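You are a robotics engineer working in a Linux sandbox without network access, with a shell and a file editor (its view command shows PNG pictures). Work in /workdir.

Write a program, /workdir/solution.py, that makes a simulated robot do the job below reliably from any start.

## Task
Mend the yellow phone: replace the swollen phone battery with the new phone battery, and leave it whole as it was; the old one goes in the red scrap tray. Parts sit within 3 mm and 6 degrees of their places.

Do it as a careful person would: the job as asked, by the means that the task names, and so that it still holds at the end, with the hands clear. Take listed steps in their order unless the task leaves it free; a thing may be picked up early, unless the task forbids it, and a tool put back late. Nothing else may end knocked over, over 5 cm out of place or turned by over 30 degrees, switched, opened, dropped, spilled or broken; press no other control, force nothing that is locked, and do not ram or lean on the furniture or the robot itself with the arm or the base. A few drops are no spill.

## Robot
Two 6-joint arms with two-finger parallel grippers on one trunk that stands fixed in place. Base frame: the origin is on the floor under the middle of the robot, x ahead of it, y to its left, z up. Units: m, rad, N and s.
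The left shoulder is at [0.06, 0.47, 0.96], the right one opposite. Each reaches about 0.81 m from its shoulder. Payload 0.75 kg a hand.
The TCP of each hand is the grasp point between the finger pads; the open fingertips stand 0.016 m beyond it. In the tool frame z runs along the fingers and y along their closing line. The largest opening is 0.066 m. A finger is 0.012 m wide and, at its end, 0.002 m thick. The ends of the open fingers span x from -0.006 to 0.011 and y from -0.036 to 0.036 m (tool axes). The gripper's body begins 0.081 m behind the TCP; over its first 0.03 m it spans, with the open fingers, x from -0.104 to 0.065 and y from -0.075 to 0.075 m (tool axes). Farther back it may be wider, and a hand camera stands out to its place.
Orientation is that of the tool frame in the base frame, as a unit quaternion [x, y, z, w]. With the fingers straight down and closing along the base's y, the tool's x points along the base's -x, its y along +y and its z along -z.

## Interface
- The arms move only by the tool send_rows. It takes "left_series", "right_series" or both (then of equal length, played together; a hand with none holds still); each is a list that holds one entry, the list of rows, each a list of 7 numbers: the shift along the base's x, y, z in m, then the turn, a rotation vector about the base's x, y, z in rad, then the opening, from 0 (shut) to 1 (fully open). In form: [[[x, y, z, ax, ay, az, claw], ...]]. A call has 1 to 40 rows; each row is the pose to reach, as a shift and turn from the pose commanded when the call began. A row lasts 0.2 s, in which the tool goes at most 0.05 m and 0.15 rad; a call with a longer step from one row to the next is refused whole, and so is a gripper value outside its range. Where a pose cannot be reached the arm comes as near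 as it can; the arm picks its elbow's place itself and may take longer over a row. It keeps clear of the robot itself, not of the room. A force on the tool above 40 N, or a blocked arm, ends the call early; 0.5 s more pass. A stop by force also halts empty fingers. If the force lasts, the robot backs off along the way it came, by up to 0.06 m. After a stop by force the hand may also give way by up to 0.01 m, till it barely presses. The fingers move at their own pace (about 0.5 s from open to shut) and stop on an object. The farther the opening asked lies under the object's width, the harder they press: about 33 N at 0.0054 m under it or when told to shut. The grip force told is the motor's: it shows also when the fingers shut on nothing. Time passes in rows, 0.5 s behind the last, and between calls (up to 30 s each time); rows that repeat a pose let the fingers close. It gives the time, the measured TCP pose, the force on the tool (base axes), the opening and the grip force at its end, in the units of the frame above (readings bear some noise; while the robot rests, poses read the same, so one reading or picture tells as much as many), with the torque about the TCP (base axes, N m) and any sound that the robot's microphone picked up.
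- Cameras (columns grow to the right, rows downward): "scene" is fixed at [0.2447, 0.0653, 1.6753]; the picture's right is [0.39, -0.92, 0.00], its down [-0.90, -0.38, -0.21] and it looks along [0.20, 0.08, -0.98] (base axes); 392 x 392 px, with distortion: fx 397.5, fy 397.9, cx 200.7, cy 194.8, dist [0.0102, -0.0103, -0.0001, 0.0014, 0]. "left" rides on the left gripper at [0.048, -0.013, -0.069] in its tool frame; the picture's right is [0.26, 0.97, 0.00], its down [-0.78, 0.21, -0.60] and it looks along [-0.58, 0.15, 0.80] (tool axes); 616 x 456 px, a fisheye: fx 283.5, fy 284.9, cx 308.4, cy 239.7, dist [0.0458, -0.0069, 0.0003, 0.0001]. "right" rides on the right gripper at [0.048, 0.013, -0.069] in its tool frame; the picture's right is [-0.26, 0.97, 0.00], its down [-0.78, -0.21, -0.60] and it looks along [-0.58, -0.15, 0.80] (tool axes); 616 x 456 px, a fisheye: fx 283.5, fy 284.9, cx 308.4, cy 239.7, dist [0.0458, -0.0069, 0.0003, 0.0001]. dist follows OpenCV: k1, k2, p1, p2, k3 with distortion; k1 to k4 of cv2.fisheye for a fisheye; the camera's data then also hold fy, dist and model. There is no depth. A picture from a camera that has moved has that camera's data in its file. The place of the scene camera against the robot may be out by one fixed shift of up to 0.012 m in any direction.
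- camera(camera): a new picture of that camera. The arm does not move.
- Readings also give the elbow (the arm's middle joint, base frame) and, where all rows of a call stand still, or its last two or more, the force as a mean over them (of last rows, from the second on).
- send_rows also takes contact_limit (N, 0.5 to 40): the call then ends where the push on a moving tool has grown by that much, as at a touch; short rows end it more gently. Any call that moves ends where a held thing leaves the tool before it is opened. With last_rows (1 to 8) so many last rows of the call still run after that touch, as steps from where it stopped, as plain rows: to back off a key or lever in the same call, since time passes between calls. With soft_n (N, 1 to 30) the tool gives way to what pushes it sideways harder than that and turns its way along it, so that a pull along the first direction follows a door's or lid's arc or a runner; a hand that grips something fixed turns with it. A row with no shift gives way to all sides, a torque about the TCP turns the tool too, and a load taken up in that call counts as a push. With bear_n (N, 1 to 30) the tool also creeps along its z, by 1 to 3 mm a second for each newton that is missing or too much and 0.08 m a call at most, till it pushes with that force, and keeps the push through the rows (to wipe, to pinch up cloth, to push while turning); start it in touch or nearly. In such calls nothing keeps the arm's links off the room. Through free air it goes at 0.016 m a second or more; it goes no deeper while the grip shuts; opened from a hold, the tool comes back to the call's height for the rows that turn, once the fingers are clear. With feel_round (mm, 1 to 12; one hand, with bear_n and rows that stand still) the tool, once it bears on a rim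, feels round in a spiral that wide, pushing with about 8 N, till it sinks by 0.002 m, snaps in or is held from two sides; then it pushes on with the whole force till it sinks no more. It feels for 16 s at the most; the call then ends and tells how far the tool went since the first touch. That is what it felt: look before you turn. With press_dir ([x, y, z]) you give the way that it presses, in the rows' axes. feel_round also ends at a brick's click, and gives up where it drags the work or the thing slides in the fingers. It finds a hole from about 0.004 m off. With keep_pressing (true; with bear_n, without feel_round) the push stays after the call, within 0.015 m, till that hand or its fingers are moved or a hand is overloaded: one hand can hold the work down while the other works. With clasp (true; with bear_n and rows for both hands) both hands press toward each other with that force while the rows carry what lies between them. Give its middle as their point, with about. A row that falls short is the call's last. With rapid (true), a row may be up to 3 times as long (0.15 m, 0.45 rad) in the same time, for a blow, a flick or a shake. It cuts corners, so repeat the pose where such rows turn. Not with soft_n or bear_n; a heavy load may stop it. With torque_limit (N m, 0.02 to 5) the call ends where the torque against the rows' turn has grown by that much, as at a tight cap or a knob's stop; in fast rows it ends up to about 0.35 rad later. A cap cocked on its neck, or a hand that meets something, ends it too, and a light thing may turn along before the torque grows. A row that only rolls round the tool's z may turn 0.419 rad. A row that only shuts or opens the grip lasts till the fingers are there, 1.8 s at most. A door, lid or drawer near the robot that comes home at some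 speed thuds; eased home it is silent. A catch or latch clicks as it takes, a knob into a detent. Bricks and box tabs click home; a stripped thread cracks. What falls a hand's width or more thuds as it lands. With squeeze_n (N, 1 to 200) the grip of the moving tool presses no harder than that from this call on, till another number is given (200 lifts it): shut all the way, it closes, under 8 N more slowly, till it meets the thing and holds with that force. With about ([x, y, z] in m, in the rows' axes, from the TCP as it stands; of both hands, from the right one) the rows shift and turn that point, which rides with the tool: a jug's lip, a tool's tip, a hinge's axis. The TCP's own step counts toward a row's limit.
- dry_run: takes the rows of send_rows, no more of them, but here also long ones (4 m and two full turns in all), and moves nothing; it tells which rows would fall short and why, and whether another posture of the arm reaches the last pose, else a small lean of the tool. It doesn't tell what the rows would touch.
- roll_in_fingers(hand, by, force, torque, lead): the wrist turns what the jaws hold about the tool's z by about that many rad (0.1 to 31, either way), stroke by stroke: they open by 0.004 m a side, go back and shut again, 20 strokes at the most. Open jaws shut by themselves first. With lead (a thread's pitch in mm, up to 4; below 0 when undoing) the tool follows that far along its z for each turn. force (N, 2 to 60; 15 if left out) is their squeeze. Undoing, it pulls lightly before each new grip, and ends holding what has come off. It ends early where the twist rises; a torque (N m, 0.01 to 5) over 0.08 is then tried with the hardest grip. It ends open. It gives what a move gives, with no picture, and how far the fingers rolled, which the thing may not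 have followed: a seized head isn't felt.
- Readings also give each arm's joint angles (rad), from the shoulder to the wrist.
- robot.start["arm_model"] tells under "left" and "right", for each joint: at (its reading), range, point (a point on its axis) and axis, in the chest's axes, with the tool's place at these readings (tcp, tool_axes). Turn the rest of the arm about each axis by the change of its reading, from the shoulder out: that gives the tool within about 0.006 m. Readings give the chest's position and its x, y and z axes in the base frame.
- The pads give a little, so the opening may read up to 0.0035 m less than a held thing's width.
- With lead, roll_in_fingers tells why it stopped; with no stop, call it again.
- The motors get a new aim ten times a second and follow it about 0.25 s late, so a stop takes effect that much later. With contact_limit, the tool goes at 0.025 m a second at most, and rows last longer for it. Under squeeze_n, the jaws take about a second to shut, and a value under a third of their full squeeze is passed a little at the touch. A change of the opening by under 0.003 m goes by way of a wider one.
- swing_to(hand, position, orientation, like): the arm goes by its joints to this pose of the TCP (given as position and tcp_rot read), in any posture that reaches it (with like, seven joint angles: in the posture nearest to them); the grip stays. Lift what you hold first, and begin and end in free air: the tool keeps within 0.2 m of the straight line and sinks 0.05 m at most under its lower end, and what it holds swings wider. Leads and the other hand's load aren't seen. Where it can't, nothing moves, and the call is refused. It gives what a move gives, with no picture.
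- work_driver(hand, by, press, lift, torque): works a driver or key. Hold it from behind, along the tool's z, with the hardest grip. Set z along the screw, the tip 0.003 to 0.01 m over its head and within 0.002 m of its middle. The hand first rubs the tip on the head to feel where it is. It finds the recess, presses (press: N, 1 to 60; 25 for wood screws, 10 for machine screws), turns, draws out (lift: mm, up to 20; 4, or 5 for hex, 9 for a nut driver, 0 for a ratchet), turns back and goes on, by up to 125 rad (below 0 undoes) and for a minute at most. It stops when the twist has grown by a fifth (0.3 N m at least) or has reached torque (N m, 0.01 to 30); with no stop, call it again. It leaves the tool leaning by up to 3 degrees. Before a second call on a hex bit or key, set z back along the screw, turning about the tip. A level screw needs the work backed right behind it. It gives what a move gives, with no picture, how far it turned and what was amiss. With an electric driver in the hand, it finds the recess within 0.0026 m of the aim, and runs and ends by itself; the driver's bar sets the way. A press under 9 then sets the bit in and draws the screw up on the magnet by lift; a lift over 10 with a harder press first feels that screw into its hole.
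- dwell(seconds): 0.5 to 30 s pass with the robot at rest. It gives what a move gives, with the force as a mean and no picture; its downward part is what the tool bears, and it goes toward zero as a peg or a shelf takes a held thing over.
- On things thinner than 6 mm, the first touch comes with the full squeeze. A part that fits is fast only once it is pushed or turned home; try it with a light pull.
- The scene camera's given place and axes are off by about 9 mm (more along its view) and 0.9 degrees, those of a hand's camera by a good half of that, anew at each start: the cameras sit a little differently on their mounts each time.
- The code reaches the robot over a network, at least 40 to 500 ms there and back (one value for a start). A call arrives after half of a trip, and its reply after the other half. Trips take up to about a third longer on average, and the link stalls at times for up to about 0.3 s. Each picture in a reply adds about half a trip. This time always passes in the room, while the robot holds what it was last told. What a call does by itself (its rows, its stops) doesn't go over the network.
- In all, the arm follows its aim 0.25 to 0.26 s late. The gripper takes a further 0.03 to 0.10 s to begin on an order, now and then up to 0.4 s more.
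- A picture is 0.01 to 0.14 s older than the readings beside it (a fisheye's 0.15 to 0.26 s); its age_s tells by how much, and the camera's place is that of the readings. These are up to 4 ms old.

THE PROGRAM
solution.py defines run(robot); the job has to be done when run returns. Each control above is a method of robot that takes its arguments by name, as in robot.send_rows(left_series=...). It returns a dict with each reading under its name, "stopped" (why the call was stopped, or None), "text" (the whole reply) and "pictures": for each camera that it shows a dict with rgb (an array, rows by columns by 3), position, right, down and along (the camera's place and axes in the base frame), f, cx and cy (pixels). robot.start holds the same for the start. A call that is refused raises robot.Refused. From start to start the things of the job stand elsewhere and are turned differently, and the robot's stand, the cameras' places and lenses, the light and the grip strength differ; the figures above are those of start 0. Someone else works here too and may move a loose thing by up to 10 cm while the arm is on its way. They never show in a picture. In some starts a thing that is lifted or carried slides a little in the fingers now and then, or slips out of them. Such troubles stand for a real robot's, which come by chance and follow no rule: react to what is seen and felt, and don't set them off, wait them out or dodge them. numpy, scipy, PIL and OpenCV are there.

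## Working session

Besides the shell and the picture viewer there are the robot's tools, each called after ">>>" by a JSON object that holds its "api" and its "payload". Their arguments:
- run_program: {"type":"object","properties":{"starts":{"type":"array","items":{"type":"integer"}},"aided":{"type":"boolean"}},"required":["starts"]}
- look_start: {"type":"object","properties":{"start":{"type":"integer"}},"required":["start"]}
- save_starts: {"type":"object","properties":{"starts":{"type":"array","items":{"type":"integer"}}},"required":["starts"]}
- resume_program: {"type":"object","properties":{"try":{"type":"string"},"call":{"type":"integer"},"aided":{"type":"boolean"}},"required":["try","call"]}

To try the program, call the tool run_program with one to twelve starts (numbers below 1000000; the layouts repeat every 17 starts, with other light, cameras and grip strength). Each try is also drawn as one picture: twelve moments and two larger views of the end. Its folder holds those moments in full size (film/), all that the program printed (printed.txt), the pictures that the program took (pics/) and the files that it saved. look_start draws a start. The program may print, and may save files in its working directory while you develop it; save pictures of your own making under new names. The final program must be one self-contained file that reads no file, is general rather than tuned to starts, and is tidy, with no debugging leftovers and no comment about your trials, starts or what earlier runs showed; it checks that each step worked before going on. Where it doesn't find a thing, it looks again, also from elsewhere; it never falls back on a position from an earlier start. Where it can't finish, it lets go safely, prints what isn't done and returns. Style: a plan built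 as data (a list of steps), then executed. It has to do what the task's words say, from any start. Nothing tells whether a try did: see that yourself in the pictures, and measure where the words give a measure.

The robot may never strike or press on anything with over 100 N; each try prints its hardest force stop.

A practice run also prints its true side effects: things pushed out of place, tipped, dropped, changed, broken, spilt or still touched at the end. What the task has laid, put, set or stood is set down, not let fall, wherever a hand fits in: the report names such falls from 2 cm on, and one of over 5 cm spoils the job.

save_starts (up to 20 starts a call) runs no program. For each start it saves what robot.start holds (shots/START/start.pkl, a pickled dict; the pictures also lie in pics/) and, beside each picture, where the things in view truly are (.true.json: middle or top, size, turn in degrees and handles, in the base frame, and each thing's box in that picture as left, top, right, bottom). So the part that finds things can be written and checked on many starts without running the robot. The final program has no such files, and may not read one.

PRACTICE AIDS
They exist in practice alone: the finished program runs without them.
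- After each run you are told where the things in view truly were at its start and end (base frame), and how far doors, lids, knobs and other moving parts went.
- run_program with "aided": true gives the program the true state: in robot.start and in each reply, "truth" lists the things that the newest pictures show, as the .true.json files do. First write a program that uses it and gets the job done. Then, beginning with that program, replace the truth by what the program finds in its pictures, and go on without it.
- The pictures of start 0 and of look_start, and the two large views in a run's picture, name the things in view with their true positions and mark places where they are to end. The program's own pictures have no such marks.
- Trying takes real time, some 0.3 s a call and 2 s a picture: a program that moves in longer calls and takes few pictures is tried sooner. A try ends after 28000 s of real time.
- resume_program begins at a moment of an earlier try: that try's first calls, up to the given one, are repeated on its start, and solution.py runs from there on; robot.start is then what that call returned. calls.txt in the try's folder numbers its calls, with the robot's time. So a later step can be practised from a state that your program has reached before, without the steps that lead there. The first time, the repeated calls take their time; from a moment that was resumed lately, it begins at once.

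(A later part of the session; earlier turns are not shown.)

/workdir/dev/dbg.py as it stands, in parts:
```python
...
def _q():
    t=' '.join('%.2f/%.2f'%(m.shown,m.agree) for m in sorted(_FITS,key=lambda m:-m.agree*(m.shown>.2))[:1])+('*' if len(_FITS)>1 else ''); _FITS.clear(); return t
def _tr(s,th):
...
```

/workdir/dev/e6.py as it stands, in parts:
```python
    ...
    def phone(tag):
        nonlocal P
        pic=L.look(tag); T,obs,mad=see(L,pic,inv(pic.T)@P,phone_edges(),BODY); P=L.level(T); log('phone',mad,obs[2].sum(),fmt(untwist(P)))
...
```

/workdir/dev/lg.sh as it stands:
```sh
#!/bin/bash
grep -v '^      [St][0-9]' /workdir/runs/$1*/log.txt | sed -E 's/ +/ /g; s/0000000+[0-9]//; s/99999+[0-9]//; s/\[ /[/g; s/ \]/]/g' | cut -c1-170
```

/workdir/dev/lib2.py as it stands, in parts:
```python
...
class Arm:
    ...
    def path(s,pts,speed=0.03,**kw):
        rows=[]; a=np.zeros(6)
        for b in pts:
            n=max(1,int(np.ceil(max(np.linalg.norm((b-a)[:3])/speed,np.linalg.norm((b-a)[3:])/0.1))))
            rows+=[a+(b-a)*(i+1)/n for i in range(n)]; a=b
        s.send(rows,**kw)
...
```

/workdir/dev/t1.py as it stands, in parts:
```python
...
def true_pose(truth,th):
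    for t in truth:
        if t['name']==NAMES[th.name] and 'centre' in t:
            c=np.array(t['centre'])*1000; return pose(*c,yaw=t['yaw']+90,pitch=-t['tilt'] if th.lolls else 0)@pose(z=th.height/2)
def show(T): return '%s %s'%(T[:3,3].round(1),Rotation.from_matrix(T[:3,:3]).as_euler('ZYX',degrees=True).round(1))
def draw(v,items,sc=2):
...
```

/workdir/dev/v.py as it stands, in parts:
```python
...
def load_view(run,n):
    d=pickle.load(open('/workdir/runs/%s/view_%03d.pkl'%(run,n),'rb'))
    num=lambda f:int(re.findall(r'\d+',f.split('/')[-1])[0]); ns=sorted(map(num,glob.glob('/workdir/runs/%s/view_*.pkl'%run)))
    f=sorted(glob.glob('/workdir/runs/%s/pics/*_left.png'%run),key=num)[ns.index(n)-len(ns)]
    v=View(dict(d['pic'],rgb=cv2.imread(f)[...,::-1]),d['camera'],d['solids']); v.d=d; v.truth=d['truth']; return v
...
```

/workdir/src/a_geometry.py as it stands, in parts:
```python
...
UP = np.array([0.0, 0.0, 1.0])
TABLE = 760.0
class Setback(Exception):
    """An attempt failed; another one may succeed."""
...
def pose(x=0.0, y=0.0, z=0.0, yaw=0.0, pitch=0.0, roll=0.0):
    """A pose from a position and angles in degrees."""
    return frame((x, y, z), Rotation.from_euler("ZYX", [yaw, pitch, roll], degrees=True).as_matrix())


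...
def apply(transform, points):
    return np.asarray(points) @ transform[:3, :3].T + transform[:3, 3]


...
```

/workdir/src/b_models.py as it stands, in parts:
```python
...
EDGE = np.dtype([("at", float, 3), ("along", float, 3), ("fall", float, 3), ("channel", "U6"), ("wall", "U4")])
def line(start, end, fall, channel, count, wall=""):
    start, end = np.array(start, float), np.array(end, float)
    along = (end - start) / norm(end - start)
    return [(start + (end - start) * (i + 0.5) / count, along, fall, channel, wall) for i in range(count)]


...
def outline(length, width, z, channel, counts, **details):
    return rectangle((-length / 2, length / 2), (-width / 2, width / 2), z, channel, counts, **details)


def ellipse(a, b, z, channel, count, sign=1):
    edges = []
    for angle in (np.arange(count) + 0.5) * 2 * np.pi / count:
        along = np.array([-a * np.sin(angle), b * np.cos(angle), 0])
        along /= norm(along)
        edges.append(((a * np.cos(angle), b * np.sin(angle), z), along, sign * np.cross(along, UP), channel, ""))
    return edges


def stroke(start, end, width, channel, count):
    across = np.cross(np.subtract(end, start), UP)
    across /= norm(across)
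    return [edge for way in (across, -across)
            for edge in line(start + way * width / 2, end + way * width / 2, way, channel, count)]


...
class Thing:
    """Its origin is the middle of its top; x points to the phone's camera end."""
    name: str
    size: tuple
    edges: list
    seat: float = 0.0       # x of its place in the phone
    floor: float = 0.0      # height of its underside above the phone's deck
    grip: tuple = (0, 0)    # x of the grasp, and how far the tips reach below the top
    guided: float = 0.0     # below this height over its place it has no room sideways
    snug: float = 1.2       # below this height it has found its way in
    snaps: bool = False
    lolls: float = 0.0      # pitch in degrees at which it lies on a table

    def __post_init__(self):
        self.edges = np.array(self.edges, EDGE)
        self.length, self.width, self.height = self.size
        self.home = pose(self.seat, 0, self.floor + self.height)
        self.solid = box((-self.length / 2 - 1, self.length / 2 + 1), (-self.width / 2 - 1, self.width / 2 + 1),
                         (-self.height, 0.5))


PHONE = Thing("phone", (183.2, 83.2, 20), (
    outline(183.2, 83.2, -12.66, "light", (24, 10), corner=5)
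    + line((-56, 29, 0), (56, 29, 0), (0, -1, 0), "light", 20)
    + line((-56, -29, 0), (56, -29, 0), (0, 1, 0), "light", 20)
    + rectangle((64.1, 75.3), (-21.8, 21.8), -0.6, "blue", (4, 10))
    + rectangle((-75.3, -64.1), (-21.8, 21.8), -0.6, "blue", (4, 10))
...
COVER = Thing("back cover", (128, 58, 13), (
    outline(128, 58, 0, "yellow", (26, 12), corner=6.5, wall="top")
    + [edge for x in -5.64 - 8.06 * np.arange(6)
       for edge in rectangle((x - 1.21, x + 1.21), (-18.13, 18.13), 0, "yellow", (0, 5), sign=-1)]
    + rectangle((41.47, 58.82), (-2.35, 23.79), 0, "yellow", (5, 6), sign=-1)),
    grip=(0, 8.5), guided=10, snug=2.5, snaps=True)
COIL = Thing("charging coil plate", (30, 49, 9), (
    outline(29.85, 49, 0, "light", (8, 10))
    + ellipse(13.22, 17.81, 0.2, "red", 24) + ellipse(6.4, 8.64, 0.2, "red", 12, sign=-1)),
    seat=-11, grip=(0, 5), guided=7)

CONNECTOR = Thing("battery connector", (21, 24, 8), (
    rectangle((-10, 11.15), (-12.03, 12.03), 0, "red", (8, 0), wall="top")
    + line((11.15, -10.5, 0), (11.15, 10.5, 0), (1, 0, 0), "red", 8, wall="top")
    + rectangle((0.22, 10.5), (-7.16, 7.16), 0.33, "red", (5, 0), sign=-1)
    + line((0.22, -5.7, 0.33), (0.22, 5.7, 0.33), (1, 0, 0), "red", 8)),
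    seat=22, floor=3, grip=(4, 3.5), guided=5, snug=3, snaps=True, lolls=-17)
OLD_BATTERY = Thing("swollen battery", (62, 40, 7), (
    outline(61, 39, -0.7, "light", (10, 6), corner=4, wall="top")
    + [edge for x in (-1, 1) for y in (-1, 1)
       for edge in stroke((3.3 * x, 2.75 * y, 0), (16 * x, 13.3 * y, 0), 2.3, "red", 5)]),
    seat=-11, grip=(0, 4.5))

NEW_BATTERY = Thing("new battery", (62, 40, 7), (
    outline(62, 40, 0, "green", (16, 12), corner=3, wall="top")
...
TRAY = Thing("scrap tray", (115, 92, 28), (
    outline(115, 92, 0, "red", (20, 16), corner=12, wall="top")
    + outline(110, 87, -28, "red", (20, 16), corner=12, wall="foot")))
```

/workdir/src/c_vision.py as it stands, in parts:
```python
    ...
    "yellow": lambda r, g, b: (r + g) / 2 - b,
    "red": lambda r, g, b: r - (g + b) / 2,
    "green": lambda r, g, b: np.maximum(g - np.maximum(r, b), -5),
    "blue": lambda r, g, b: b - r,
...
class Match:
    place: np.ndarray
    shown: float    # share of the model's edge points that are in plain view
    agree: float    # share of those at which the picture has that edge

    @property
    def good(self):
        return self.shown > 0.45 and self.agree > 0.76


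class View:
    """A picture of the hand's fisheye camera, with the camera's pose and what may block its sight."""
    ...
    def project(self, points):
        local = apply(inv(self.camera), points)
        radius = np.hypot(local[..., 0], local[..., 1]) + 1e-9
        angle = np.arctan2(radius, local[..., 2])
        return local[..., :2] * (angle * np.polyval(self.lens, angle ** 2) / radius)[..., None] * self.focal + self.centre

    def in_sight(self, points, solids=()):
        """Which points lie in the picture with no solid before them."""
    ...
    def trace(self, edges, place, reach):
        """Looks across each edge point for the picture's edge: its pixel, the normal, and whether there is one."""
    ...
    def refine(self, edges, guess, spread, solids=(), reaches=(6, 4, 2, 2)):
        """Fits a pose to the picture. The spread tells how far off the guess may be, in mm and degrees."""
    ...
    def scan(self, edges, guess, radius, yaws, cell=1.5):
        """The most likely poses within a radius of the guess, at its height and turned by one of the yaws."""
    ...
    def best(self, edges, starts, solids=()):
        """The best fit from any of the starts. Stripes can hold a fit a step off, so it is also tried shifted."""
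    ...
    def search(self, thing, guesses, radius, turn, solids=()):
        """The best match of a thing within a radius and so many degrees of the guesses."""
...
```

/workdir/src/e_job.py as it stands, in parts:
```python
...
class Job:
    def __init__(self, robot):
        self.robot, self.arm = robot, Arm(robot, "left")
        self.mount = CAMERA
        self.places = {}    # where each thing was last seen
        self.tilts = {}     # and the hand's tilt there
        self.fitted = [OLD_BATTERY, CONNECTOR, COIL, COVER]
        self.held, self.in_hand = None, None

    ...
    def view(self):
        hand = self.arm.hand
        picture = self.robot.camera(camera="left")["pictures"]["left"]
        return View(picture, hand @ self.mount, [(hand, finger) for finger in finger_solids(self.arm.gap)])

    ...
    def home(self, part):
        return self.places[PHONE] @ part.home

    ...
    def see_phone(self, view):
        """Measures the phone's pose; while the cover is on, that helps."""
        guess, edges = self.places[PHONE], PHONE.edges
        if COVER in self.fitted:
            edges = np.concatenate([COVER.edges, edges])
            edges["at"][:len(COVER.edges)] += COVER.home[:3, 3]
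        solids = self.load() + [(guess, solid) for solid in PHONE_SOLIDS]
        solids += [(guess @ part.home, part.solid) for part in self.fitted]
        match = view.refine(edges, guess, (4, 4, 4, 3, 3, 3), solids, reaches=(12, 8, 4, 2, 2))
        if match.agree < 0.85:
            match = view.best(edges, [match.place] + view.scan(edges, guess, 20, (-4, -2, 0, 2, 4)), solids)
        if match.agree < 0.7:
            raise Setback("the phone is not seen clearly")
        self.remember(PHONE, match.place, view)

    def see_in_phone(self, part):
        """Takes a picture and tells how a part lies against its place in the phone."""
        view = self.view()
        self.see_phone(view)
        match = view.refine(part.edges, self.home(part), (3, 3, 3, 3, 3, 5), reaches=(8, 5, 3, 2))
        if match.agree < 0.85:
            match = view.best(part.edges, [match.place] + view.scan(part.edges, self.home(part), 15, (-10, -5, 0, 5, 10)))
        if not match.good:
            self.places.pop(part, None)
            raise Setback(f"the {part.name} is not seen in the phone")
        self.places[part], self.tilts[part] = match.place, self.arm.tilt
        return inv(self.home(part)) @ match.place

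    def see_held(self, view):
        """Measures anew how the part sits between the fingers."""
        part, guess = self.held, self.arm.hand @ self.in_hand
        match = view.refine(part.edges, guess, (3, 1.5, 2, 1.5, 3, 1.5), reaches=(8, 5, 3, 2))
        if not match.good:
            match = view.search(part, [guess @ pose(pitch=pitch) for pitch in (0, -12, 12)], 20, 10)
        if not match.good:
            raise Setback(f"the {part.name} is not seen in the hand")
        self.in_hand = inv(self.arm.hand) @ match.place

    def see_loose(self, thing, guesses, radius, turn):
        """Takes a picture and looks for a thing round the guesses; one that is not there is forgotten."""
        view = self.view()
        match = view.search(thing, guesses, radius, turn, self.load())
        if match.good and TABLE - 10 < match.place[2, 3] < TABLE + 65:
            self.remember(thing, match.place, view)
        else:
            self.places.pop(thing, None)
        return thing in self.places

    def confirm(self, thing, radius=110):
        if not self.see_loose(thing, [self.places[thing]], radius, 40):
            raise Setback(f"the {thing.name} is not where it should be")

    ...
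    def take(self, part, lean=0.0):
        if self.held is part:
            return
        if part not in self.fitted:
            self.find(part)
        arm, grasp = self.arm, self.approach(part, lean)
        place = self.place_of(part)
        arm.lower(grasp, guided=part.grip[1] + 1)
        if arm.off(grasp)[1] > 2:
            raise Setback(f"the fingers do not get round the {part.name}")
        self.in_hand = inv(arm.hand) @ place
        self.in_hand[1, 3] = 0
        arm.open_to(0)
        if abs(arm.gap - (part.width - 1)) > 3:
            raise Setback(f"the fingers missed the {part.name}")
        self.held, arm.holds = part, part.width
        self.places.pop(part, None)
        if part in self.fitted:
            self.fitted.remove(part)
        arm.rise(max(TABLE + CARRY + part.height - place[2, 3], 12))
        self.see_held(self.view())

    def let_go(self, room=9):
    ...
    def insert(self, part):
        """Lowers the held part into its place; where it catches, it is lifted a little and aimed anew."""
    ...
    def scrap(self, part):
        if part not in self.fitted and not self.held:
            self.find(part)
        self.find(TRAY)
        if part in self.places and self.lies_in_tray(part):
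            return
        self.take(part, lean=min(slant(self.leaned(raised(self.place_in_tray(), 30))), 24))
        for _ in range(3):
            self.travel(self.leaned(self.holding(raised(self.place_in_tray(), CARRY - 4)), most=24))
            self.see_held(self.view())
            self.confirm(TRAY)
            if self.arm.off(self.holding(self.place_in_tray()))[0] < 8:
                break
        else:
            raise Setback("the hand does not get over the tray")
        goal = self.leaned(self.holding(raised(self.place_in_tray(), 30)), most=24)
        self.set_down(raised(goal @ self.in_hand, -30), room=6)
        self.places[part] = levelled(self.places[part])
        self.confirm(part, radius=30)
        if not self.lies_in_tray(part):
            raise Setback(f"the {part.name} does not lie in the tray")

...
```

```bash
cd /workdir; dev/lg.sh 022_start2 | sed -n '/step 6/,$p' | head -12;  dev/lg.sh 022_start0 | grep -n 'step 6' ; ls runs/022_start0/view_1[0-3]* runs/022_start5/view_1[1-3]* runs/022_start2/view_{09,10,11}* | sed 's/runs.022_//' | tr '\n' ' '
```

```text
== step 6 put the swollen battery in the scrap tray (call 97, t=185)
 loose@100 scrap tray [493.8 276.4 792.7] [0.4 -8.3 0.3] 1.00/0.79* [([0.541, 0.004, 0.774], -3.0, 0)]
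 open 50 49.7 [-3.9 2.4 0.7] [487. 132.9 815.1]
 phone@104 [497.8 133.9 778.5] [-0.3 0. -0.] 0.82/0.95 tilt [-0.1 2.2 -0.]
 inphone swollen battery [-0.6 0.2 1.7] [-0.3 -2.3 -1.8] 1.00/0.97 [([0.484, 0.139, 0.783], 0.0, 0)]
 phone@106 [497.9 133.9 778.9] [-0.3 -0. 0.] 0.78/0.94 tilt [-0.1 2.2 -0.]
 inphone swollen battery [-0.5 0.2 1.4] [-0.3 -1.5 -1.7] 1.00/0.97 [([0.484, 0.139, 0.783], 0.0, 0)]
 lower False [0.2 -0.5 0.7] [0.1 0. 0.2] [-2.2 2. 0.6]
 open 0 38.6 [-1.2 0.8 3.5] [487.1 133.3 781.7]
 rose [486.3 133.7 805.4]
 held@114 [0. 0.1 3.7] [-0.9 -1.4 -2.6] 0.91/0.77
 held@117 [0.5 0.2 2.8] [-1.2 -0.8 -4.] 0.91/0.82
54:== step 6 put the swollen battery in the scrap tray (call 100, t=175)
66:== step 6 put the swollen battery in the scrap tray (call 122, t=212)
start0/view_100.pkl start0/view_103.pkl start0/view_108.pkl start0/view_111.pkl start0/view_120.pkl start0/view_125.pkl start0/view_126.pkl start0/view_136.pkl start0/view_138.pkl start2/view_097.pkl start2/view_100.pkl start2/view_104.pkl start2/view_106.pkl start2/view_114.pkl start2/view_117.pkl start2/view_118.pkl start5/view_119.pkl start5/view_123.pkl start5/view_126.pkl start5/view_130.pkl start5/view_133.pkl start5/view_136.pkl start5/view_139.pkl 
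```

```bash
cd /workdir; python dev/v.py 022_start2 3 0.9 100 117 127 022_start0:120 022_start5:126 022_start5:119
```

```text
(no output)
```

View /workdir/w/m.png

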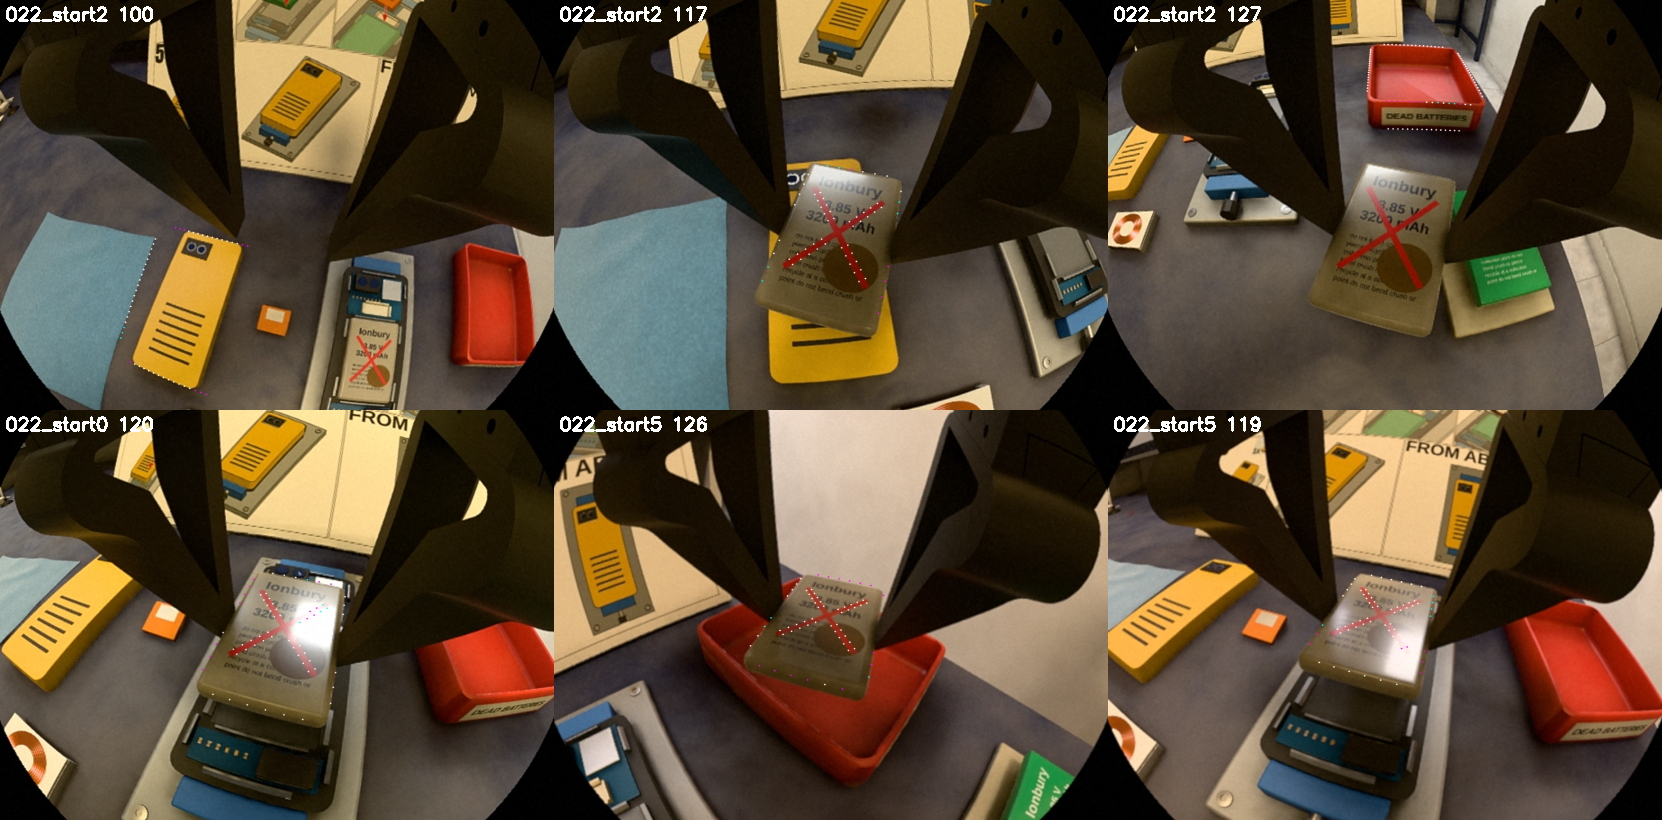

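```bash
cd /workdir; python dev/r.py -46 24 -24 24 7 8 4 022_start2:106 022_start0:111 017:118 022_start9:$(ls runs/022_start9/ | grep view_1 | sed -n 3p | cut -c6-8)
```

```text
(no output)
```

View /workdir/w/m.png

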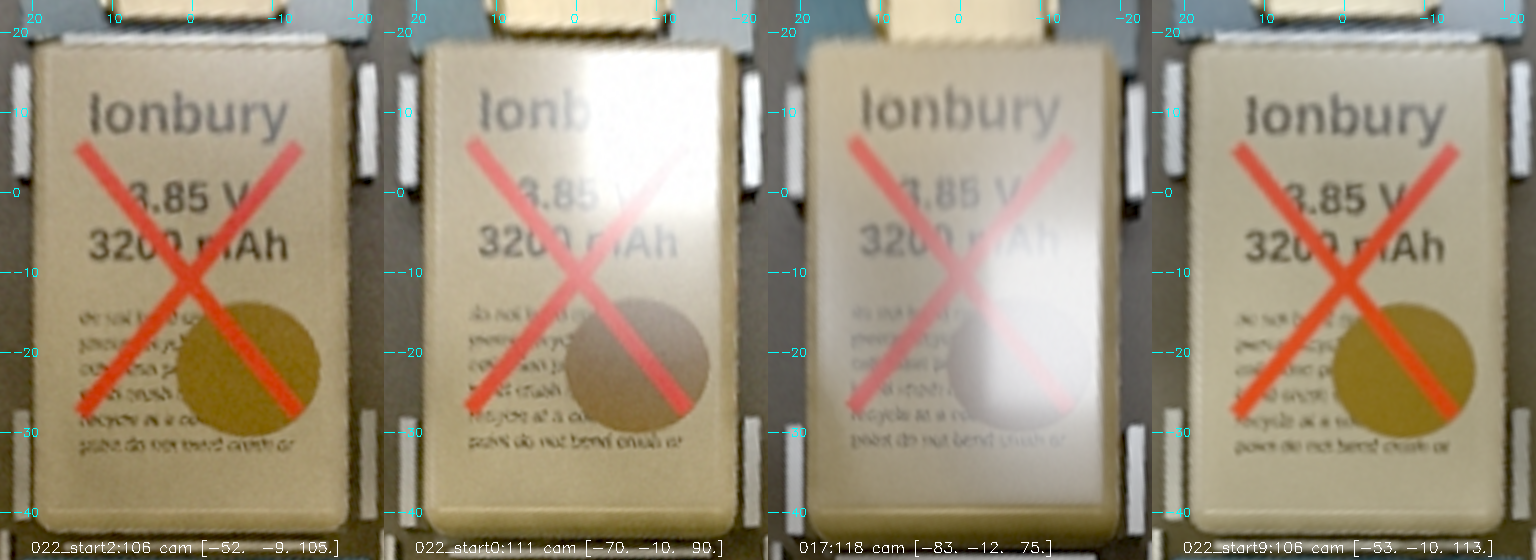

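```bash
cd /workdir; python - <<'EOF'
p='src/b_models.py'; s=open(p).read()
s=s.replace('''def ellipse(a, b, z, channel, count, sign=1):''','''def ellipse(middle, a, b, channel, count, sign=1):''')
s=s.replace('''        edges.append(((a * np.cos(angle), b * np.sin(angle), z), along, sign * np.cross(along, UP), channel, ""))''','''        at = np.add(middle, (a * np.cos(angle), b * np.sin(angle), 0))
        edges.append((at, along, sign * np.cross(along, UP), channel, ""))''')
s=s.replace('ellipse(13.22, 17.81, 0.2, "red", 24) + ellipse(6.4, 8.64, 0.2, "red", 12, sign=-1)','ellipse((0, 0, 0.2), 13.22, 17.81, "warm", 24) + ellipse((0, 0, 0.2), 6.4, 8.64, "warm", 12, sign=-1)')
a=s.index('CONNECTOR = Thing'); b=s.index('NEW_BATTERY = Thing')
s=s[:a]+s[a:b].replace('"red"','"warm"')+s[b:]
s=s.replace('''    outline(61, 39, -0.7, "light", (10, 6), corner=4, wall="top")
''','''    outline(61.8, 39.5, -0.7, "light", (8, 5), corner=4, wall="top")
    + ellipse((-11, -7.4, 0), 8.3, 8.9, "light", 14, sign=-1)
''').replace('stroke((3.3 * x, 2.75 * y, 0), (16 * x, 13.3 * y, 0), 2.3, "warm", 5)]),\n    seat=-11, grip=(0, 4.5))','stroke((3.3 * x, 2.7 * y, 0), (16.4 * x, 13.3 * y, 0), 2.3, "warm", 6)]),\n    seat=-11, grip=(0, 4.5), likeness=0.6)')
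s=s.replace('''    lolls: float = 0.0      # pitch in degrees at which it lies on a table
''','''    lolls: float = 0.0      # pitch in degrees at which it lies on a table
    likeness: float = 0.76  # share of its edges that a picture has to bear out
''')
open(p,'w').write(s)

p='src/c_vision.py'; s=open(p).read()
s=s.replace('''    "red": lambda r, g, b: r - (g + b) / 2,
''','''    "warm": lambda r, g, b: r - (g + b) / 2,
    "red": lambda r, g, b: np.maximum(r - 1.7 * g, -5),
''')
s=s.replace('''    @property
    def good(self):
        return self.shown > 0.45 and self.agree > 0.76
''','''    def shows(self, thing):
        return self.shown > 0.45 and self.agree > thing.likeness
''')
open(p,'w').write(s)

p='src/e_job.py'; s=open(p).read()
s=s.replace("self.fitted = [OLD_BATTERY, CONNECTOR, COIL, COVER]","self.fitted = [OLD_BATTERY, CONNECTOR, COIL]    # the parts inside the phone")
s=s.replace('''        """Measures the phone's pose; while the cover is on, that helps."""
        guess, edges = self.places[PHONE], PHONE.edges
        if COVER in self.fitted:
            edges = np.concatenate([COVER.edges, edges])
            edges["at"][:len(COVER.edges)] += COVER.home[:3, 3]
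''','''        """Measures the pose of the open phone."""
        guess, edges = self.places[PHONE], PHONE.edges
''')
s=s.replace('''        view = self.view()
        self.see_phone(view)
        match = view.refine(part.edges, self.home''','''        view = self.view()
        if part is not COVER:
            self.see_phone(view)
        match = view.refine(part.edges, self.home''')
s=s.replace('''        if not match.good:
            self.places.pop(part, None)''','''        if not match.shows(part):
            self.places.pop(part, None)''')
a=s.index('    def see_held('); b=s.index('    def see_loose(')
s=s[:a]+'''    def see_held(self, view):
        """Measures anew how the part sits between the fingers, and tells whether it could."""
        part, guess = self.held, self.arm.hand @ self.in_hand
        match = view.refine(part.edges, guess, (3, 1.5, 2, 1.5, 3, 1.5), reaches=(8, 5, 3, 2))
        if match.agree < part.likeness + 0.08:
            starts = [start for pitch in (0, -12, 12) for start in view.scan(part.edges, guess @ pose(pitch=pitch), 20, [0])]
            match = max(match, view.best(part.edges, starts), key=lambda match: match.agree)
        if match.shows(part):
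            self.in_hand = inv(self.arm.hand) @ match.place
        return match.shows(part)

'''+s[b:]
s=s.replace("if match.good and TABLE","if match.shows(thing) and TABLE")
s=s.replace('''        view = self.view()
        self.see_held(view)
        if self.held is not COVER:''','''        view = self.view()
        if not self.see_held(view):
            raise Setback(f"the {self.held.name} is not seen in the hand")
        if self.held is not COVER:''')
s=s.replace('''            self.see_held(self.view())
            self.confirm(TRAY)''','''            self.see_held(self.view())
            self.confirm(TRAY)''')
s=s.replace("30))), 24))","30))), 26))").replace("most=24","most=34")
open(p,'w').write(s)
EOF
cat > dev/t4.py <<'EOF'
# wide-search regression: true vs false agreement
import sys; sys.path.insert(0,'/workdir/dev')
from v import *
import collections
np.set_printoptions(suppress=True)
things=[globals()[n] for n in sys.argv[1].split(',')]; every=int(sys.argv[2]); R=collections.defaultdict(list)
files=[f for r in sys.argv[3:] for f in sorted(glob.glob('/workdir/runs/%s*/view_*.pkl'%r))][::every]
for f in files:
    run,n=f.split('/')[-2],int(f[-7:-4]); v=load_view(run,n); h=v.d['hand']
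    if n<6 or not v.truth: continue
    for th in things:
        if v.d['held']==th.name: continue
        m=v.search(th,[pose(*h[:2,3],TABLE+th.height+r,pitch=th.lolls) for r in (0,15,30)],190,180 if th in (CONNECTOR,) else 90,v.d['load'])
        if m.place is None or m.shown<0.45 or not TABLE-10<m.place[2,3]<TABLE+65: continue
        T=true_pose(v.truth,th); ok=T is not None and norm(T[:3,3]-m.place[:3,3])<30
        R[th.name,ok].append((round(float(m.agree),2),run[:3]+'_'+run[9:],n))
for k in sorted(R):
    a=sorted(R[k]); print(k,len(a),a[:6] if k[1] else a[-5:], 'median',a[len(a)//2][0])
EOF
(python dev/t4.py TRAY,OLD_BATTERY 3 022 > w/a.txt &  python dev/t4.py NEW_BATTERY,CONNECTOR,COIL 3 022 > w/b.txt; wait); cat w/a.txt w/b.txt
```

```text
('scrap tray', np.True_) 15 [(0.27, '022_2', 81), (0.42, '022_5', 98), (0.58, '022_5', 123), (0.62, '022_5', 133), (0.68, '022_0', 83), (0.76, '022_9', 102)] median 0.84
('swollen battery', False) 24 [(0.34, '022_2', 39), (0.38, '022_5', 24), (0.39, '022_5', 8), (0.39, '022_9', 144), (0.54, '022_0', 279)] median 0.29
('swollen battery', np.True_) 32 [(0.7, '022_5', 106), (0.83, '022_0', 148), (0.9, '022_9', 136), (0.91, '022_9', 84), (0.93, '022_5', 74), (0.94, '022_5', 98)] median 1.0
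('battery connector', False) 49 [(0.81, '022_9', 144), (0.82, '022_0', 148), (0.82, '022_9', 181), (0.83, '022_0', 279), (0.85, '022_0', 259)] median 0.57
('battery connector', np.True_) 14 [(0.79, '022_9', 252), (0.81, '022_0', 43), (0.81, '022_0', 221), (0.81, '022_2', 39), (0.81, '022_5', 46), (0.81, '022_5', 74)] median 0.81
('charging coil plate', False) 45 [(0.53, '022_0', 138), (0.54, '022_0', 221), (0.57, '022_0', 148), (0.57, '022_9', 217), (0.65, '022_0', 125)] median 0.39
('charging coil plate', np.True_) 16 [(0.89, '022_9', 234), (0.97, '022_5', 46), (0.97, '022_9', 65), (0.99, '022_0', 259), (1.0, '022_0', 43), (1.0, '022_0', 67)] median 1.0
('new battery', np.False_) 13 [(0.17, '022_0', 83), (0.21, '022_2', 81), (0.27, '022_0', 239), (0.35, '022_0', 279), (0.5, '022_0', 259)] median 0.08
('new battery', np.True_) 10 [(0.61, '022_9', 275), (0.78, '022_5', 8), (0.8, '022_9', 144), (0.86, '022_0', 221), (0.89, '022_9', 217), (0.94, '022_9', 202)] median 0.94
```

```bash
cd /workdir; cat > dev/t5.py <<'EOF'
# t5.py cols scale THING:run:n ... wide search overlay
import sys; sys.path.insert(0,'/workdir/dev')
from v import *
np.set_printoptions(suppress=True)
cols,sc=int(sys.argv[1]),float(sys.argv[2]); ims=[]
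for a in sys.argv[3:]:
    t,r,n=a.split(':'); th=globals()[t]; v=load_view(r.replace('_','_start'),int(n)); h=v.d['hand']
    m=v.search(th,[pose(*h[:2,3],TABLE+th.height+r,pitch=th.lolls) for r in (0,15,30)],190,180 if th in (CONNECTOR,) else 90,v.d['load'])
    T=true_pose(v.truth,th); print(a,'%.2f/%.2f'%(m.shown,m.agree),show(m.place),T is not None and show(T))
    im=cv2.resize(draw(v,[(th.edges,m.place,v.d['load'])]),None,fx=sc/2,fy=sc/2,interpolation=cv2.INTER_AREA); cv2.putText(im,a,(5,20),0,0.6,(255,255,255),2); ims.append(im)
while len(ims)%cols: ims.append(ims[0]*0)
cv2.imwrite('/workdir/w/m.png',np.vstack([np.hstack(ims[i:i+cols]) for i in range(0,len(ims),cols)]))
EOF
python dev/t5.py 3 1.0 TRAY:022_5:123 TRAY:022_0:83 TRAY:022_9:102 CONNECTOR:022_0:259 CONNECTOR:022_0:43 NEW_BATTERY:022_9:275
```

```text
TRAY:022_5:123 0.74/0.58 [572.9  46.7 797.6] [-86.3   3.7  -1.3] [585.  57. 788.] [6. 0. 0.]
TRAY:022_0:83 0.53/0.68 [521.2  54.3 788.4] [-81.9  -0.9  -0.7] [544.  72. 788.] [10.  0.  0.]
TRAY:022_9:102 0.77/0.76 [524.3 112.8 786.4] [-2.   0.7  0.4] [526. 119. 788.] [1. 0. 0.]
CONNECTOR:022_0:259 1.00/0.85 [445.2 184.4 777.2] [ 86.3 -17.7   4.4] [517. 188. 791.] [0. 0. 0.]
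CONNECTOR:022_0:43 1.00/0.81 [519.8 184.6 791.4] [ -2.1 -13.4   0.9] [517. 188. 791.] [0. 0. 0.]
NEW_BATTERY:022_9:275 0.52/0.61 [480.9 235.7 786.2] [-1.3  2.9 -0.1] [484.  238.  786.5] [0. 0. 0.]
```

View /workdir/w/m.png

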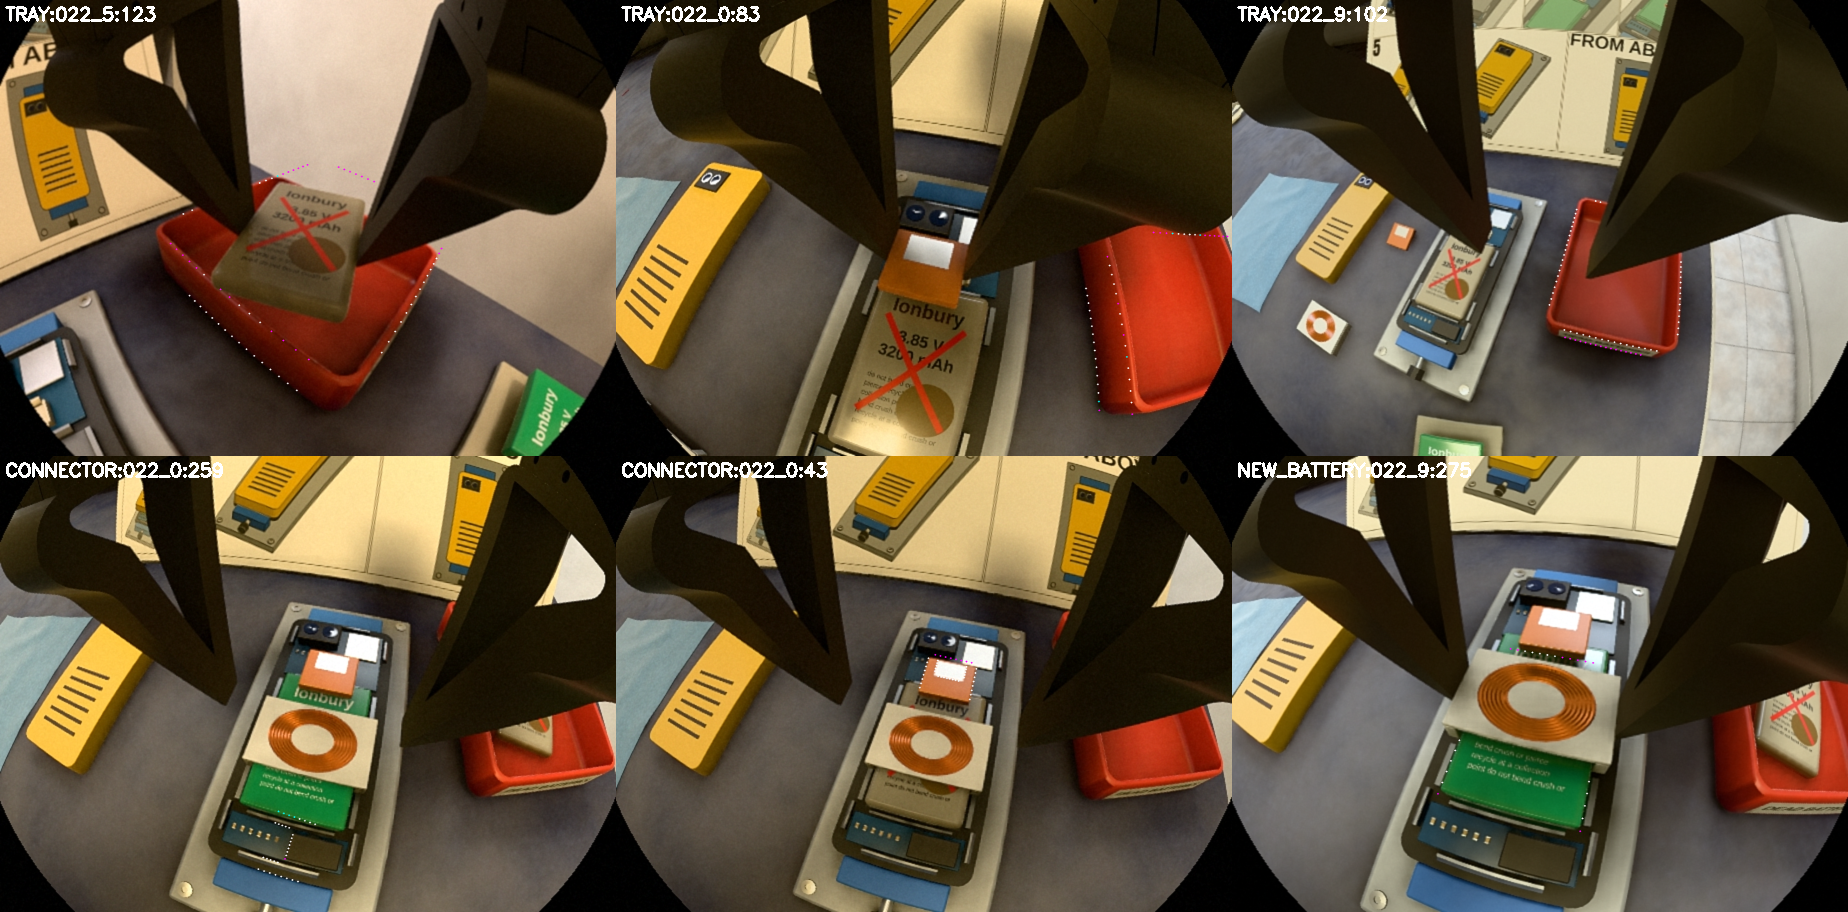

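```bash
cd /workdir; cat > dev/c2.py <<'EOF'
import sys; sys.path.insert(0,'/workdir/dev')
from v import *
from scipy.optimize import least_squares
np.set_printoptions(suppress=True,precision=2,linewidth=200)
def model(p):
    L,W,l,w,y,z0,z1=p
    e=outline(L,W,0,'red',(16,14),corner=12,wall='brim')
    for s in (-1,1): e+=line((-43,s*w/2,-28),(43,s*w/2,-28),(0,s,0),'red',16,'foot')
    X=lambda z:-(L/2+(L-l)/2*z/28)
    e+=line((X(z0),-y+3,z0),(X(z0),y-3,z0),(0,0,-1),'red',12,'lab')
    for s in (-1,1): e+=line((X(z0-2),s*y,z0-2),(X(z1),s*y,z1),(0,-s,0),'red',4,'lab')
    return np.array(e,EDGE)
def distinct(self,edges,place):
    sight = apply(inv(place), self.camera[:3, 3]) - edges["at"]
    facing = (sight * edges["fall"]).sum(axis=1) / norm(sight, axis=1); w=edges['wall']
    return np.select([w=='brim',w=='foot',w=='lab'],[facing<0.03,facing>0.1,-sight[:,0]/norm(sight,axis=1)>0.2],True)
View.distinct=distinct
p=np.array([115,92,110,87,33,-7,-21.]); obs=[]
for f in sorted(glob.glob('/workdir/runs/0[12][27]*/view_*.pkl')):
    run,n=f.split('/')[-2],int(f[-7:-4]); v=load_view(run,n); T=true_pose(v.truth or [],TRAY)
    if T is None or n<6: continue
    m=v.refine(model(p),T,(6,6,4,3,2,2),v.d['load'],reaches=(16,10,6,3,3))
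    if m.shown>0.6 and m.agree>0.45: obs.append([v,m.place,run,n])
print(len(obs)); obs=obs[::max(1,len(obs)//20)]
for it in range(6):
    e=model(p); data=[]
    for o in obs:
        v=o[0]; m=v.refine(e,o[1],(6,6,4,3,2,2),v.d['load'],reaches=(6,4,3)); o[1]=T=m.place; o.append(m.agree)
        k=v.distinct(e,T)&v.in_sight(apply(T,e['at']),v.d['load']); px,nn,f=v.trace(e[k],T,5); data.append((k,px,nn,f))
    def res(q):
        e=model(q); return np.concatenate([(((o[0].project(apply(o[1],e['at'][k]))-px)*nn).sum(1))[f] for o,(k,px,nn,f) in zip(obs,data)]+[[(q[0]-115)*10,(q[1]-92)*10,(q[6]+21)*10]])
    r=least_squares(res,p,loss='cauchy',f_scale=0.7); p=r.x; print(p,np.median(abs(r.fun)),np.array([o[-1] for o in obs]))
ims=[]
for o in obs[::max(1,len(obs)//6)][:6]:
    v=o[0]; im=draw(v,[(e,o[1],v.d['load'])],sc=3); c=(np.array([616,456])-v.project(apply(o[1],(-20,0,-14))))*3
    ims.append(cv2.getRectSubPix(im,(560,500),tuple(map(float,c))))
cv2.imwrite('/workdir/w/m.png',np.vstack([np.hstack(ims[i:i+3]) for i in range(0,6,3)]))
EOF
python dev/c2.py
```

```text
26
[114.99  92.   110.53  87.    35.38  -6.89 -21.  ] 0.10014641637266142 [0.9  0.8  0.83 1.   1.   1.   1.   1.   0.91 0.82 0.88 0.87 1.   0.86 1.   0.95 1.   0.93 0.84 1.   0.84 1.   1.   0.98 1.   0.85]
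[114.97  91.99 111.42  87.01  37.34  -6.71 -21.  ] 0.11858722230601046 [0.82 0.8  0.83 1.   1.   1.   1.   1.   0.9  0.8  0.85 0.89 1.   0.94 1.   0.95 1.   0.91 0.92 1.   0.92 1.   1.   0.98 1.   0.92]
[114.96  91.99 112.01  87.01  37.28  -6.58 -21.  ] 0.11500245002000399 [0.79 0.81 0.91 1.   1.   1.   1.   1.   1.   1.   1.   1.   1.   0.86 1.   0.95 1.   0.91 0.92 1.   0.92 1.   1.   0.98 1.   0.92]
[114.96  91.99 112.65  87.02  37.2   -6.44 -21.  ] 0.11819278548216999 [0.79 0.83 0.91 1.   1.   1.   1.   1.   1.   1.   1.   1.   1.   0.86 1.   0.95 1.   0.91 0.92 1.   0.92 1.   1.   0.98 1.   0.92]
[114.95  91.99 113.35  87.03  37.11  -6.3  -21.  ] 0.11931336206581399 [0.82 0.86 0.91 1.   1.   1.   1.   1.   1.   1.   1.   1.   1.   0.86 1.   0.95 1.   0.91 0.92 1.   0.92 1.   1.   0.98 1.   0.92]
[114.95  91.99 114.01  87.04  37.02  -6.16 -21.  ] 0.12133980642893086 [0.87 0.9  0.93 1.   1.   1.   1.   1.   1.   0.98 1.   1.   1.   0.94 1.   0.95 1.   0.91 0.92 1.   0.92 1.   1.   0.98 1.   0.92]
```

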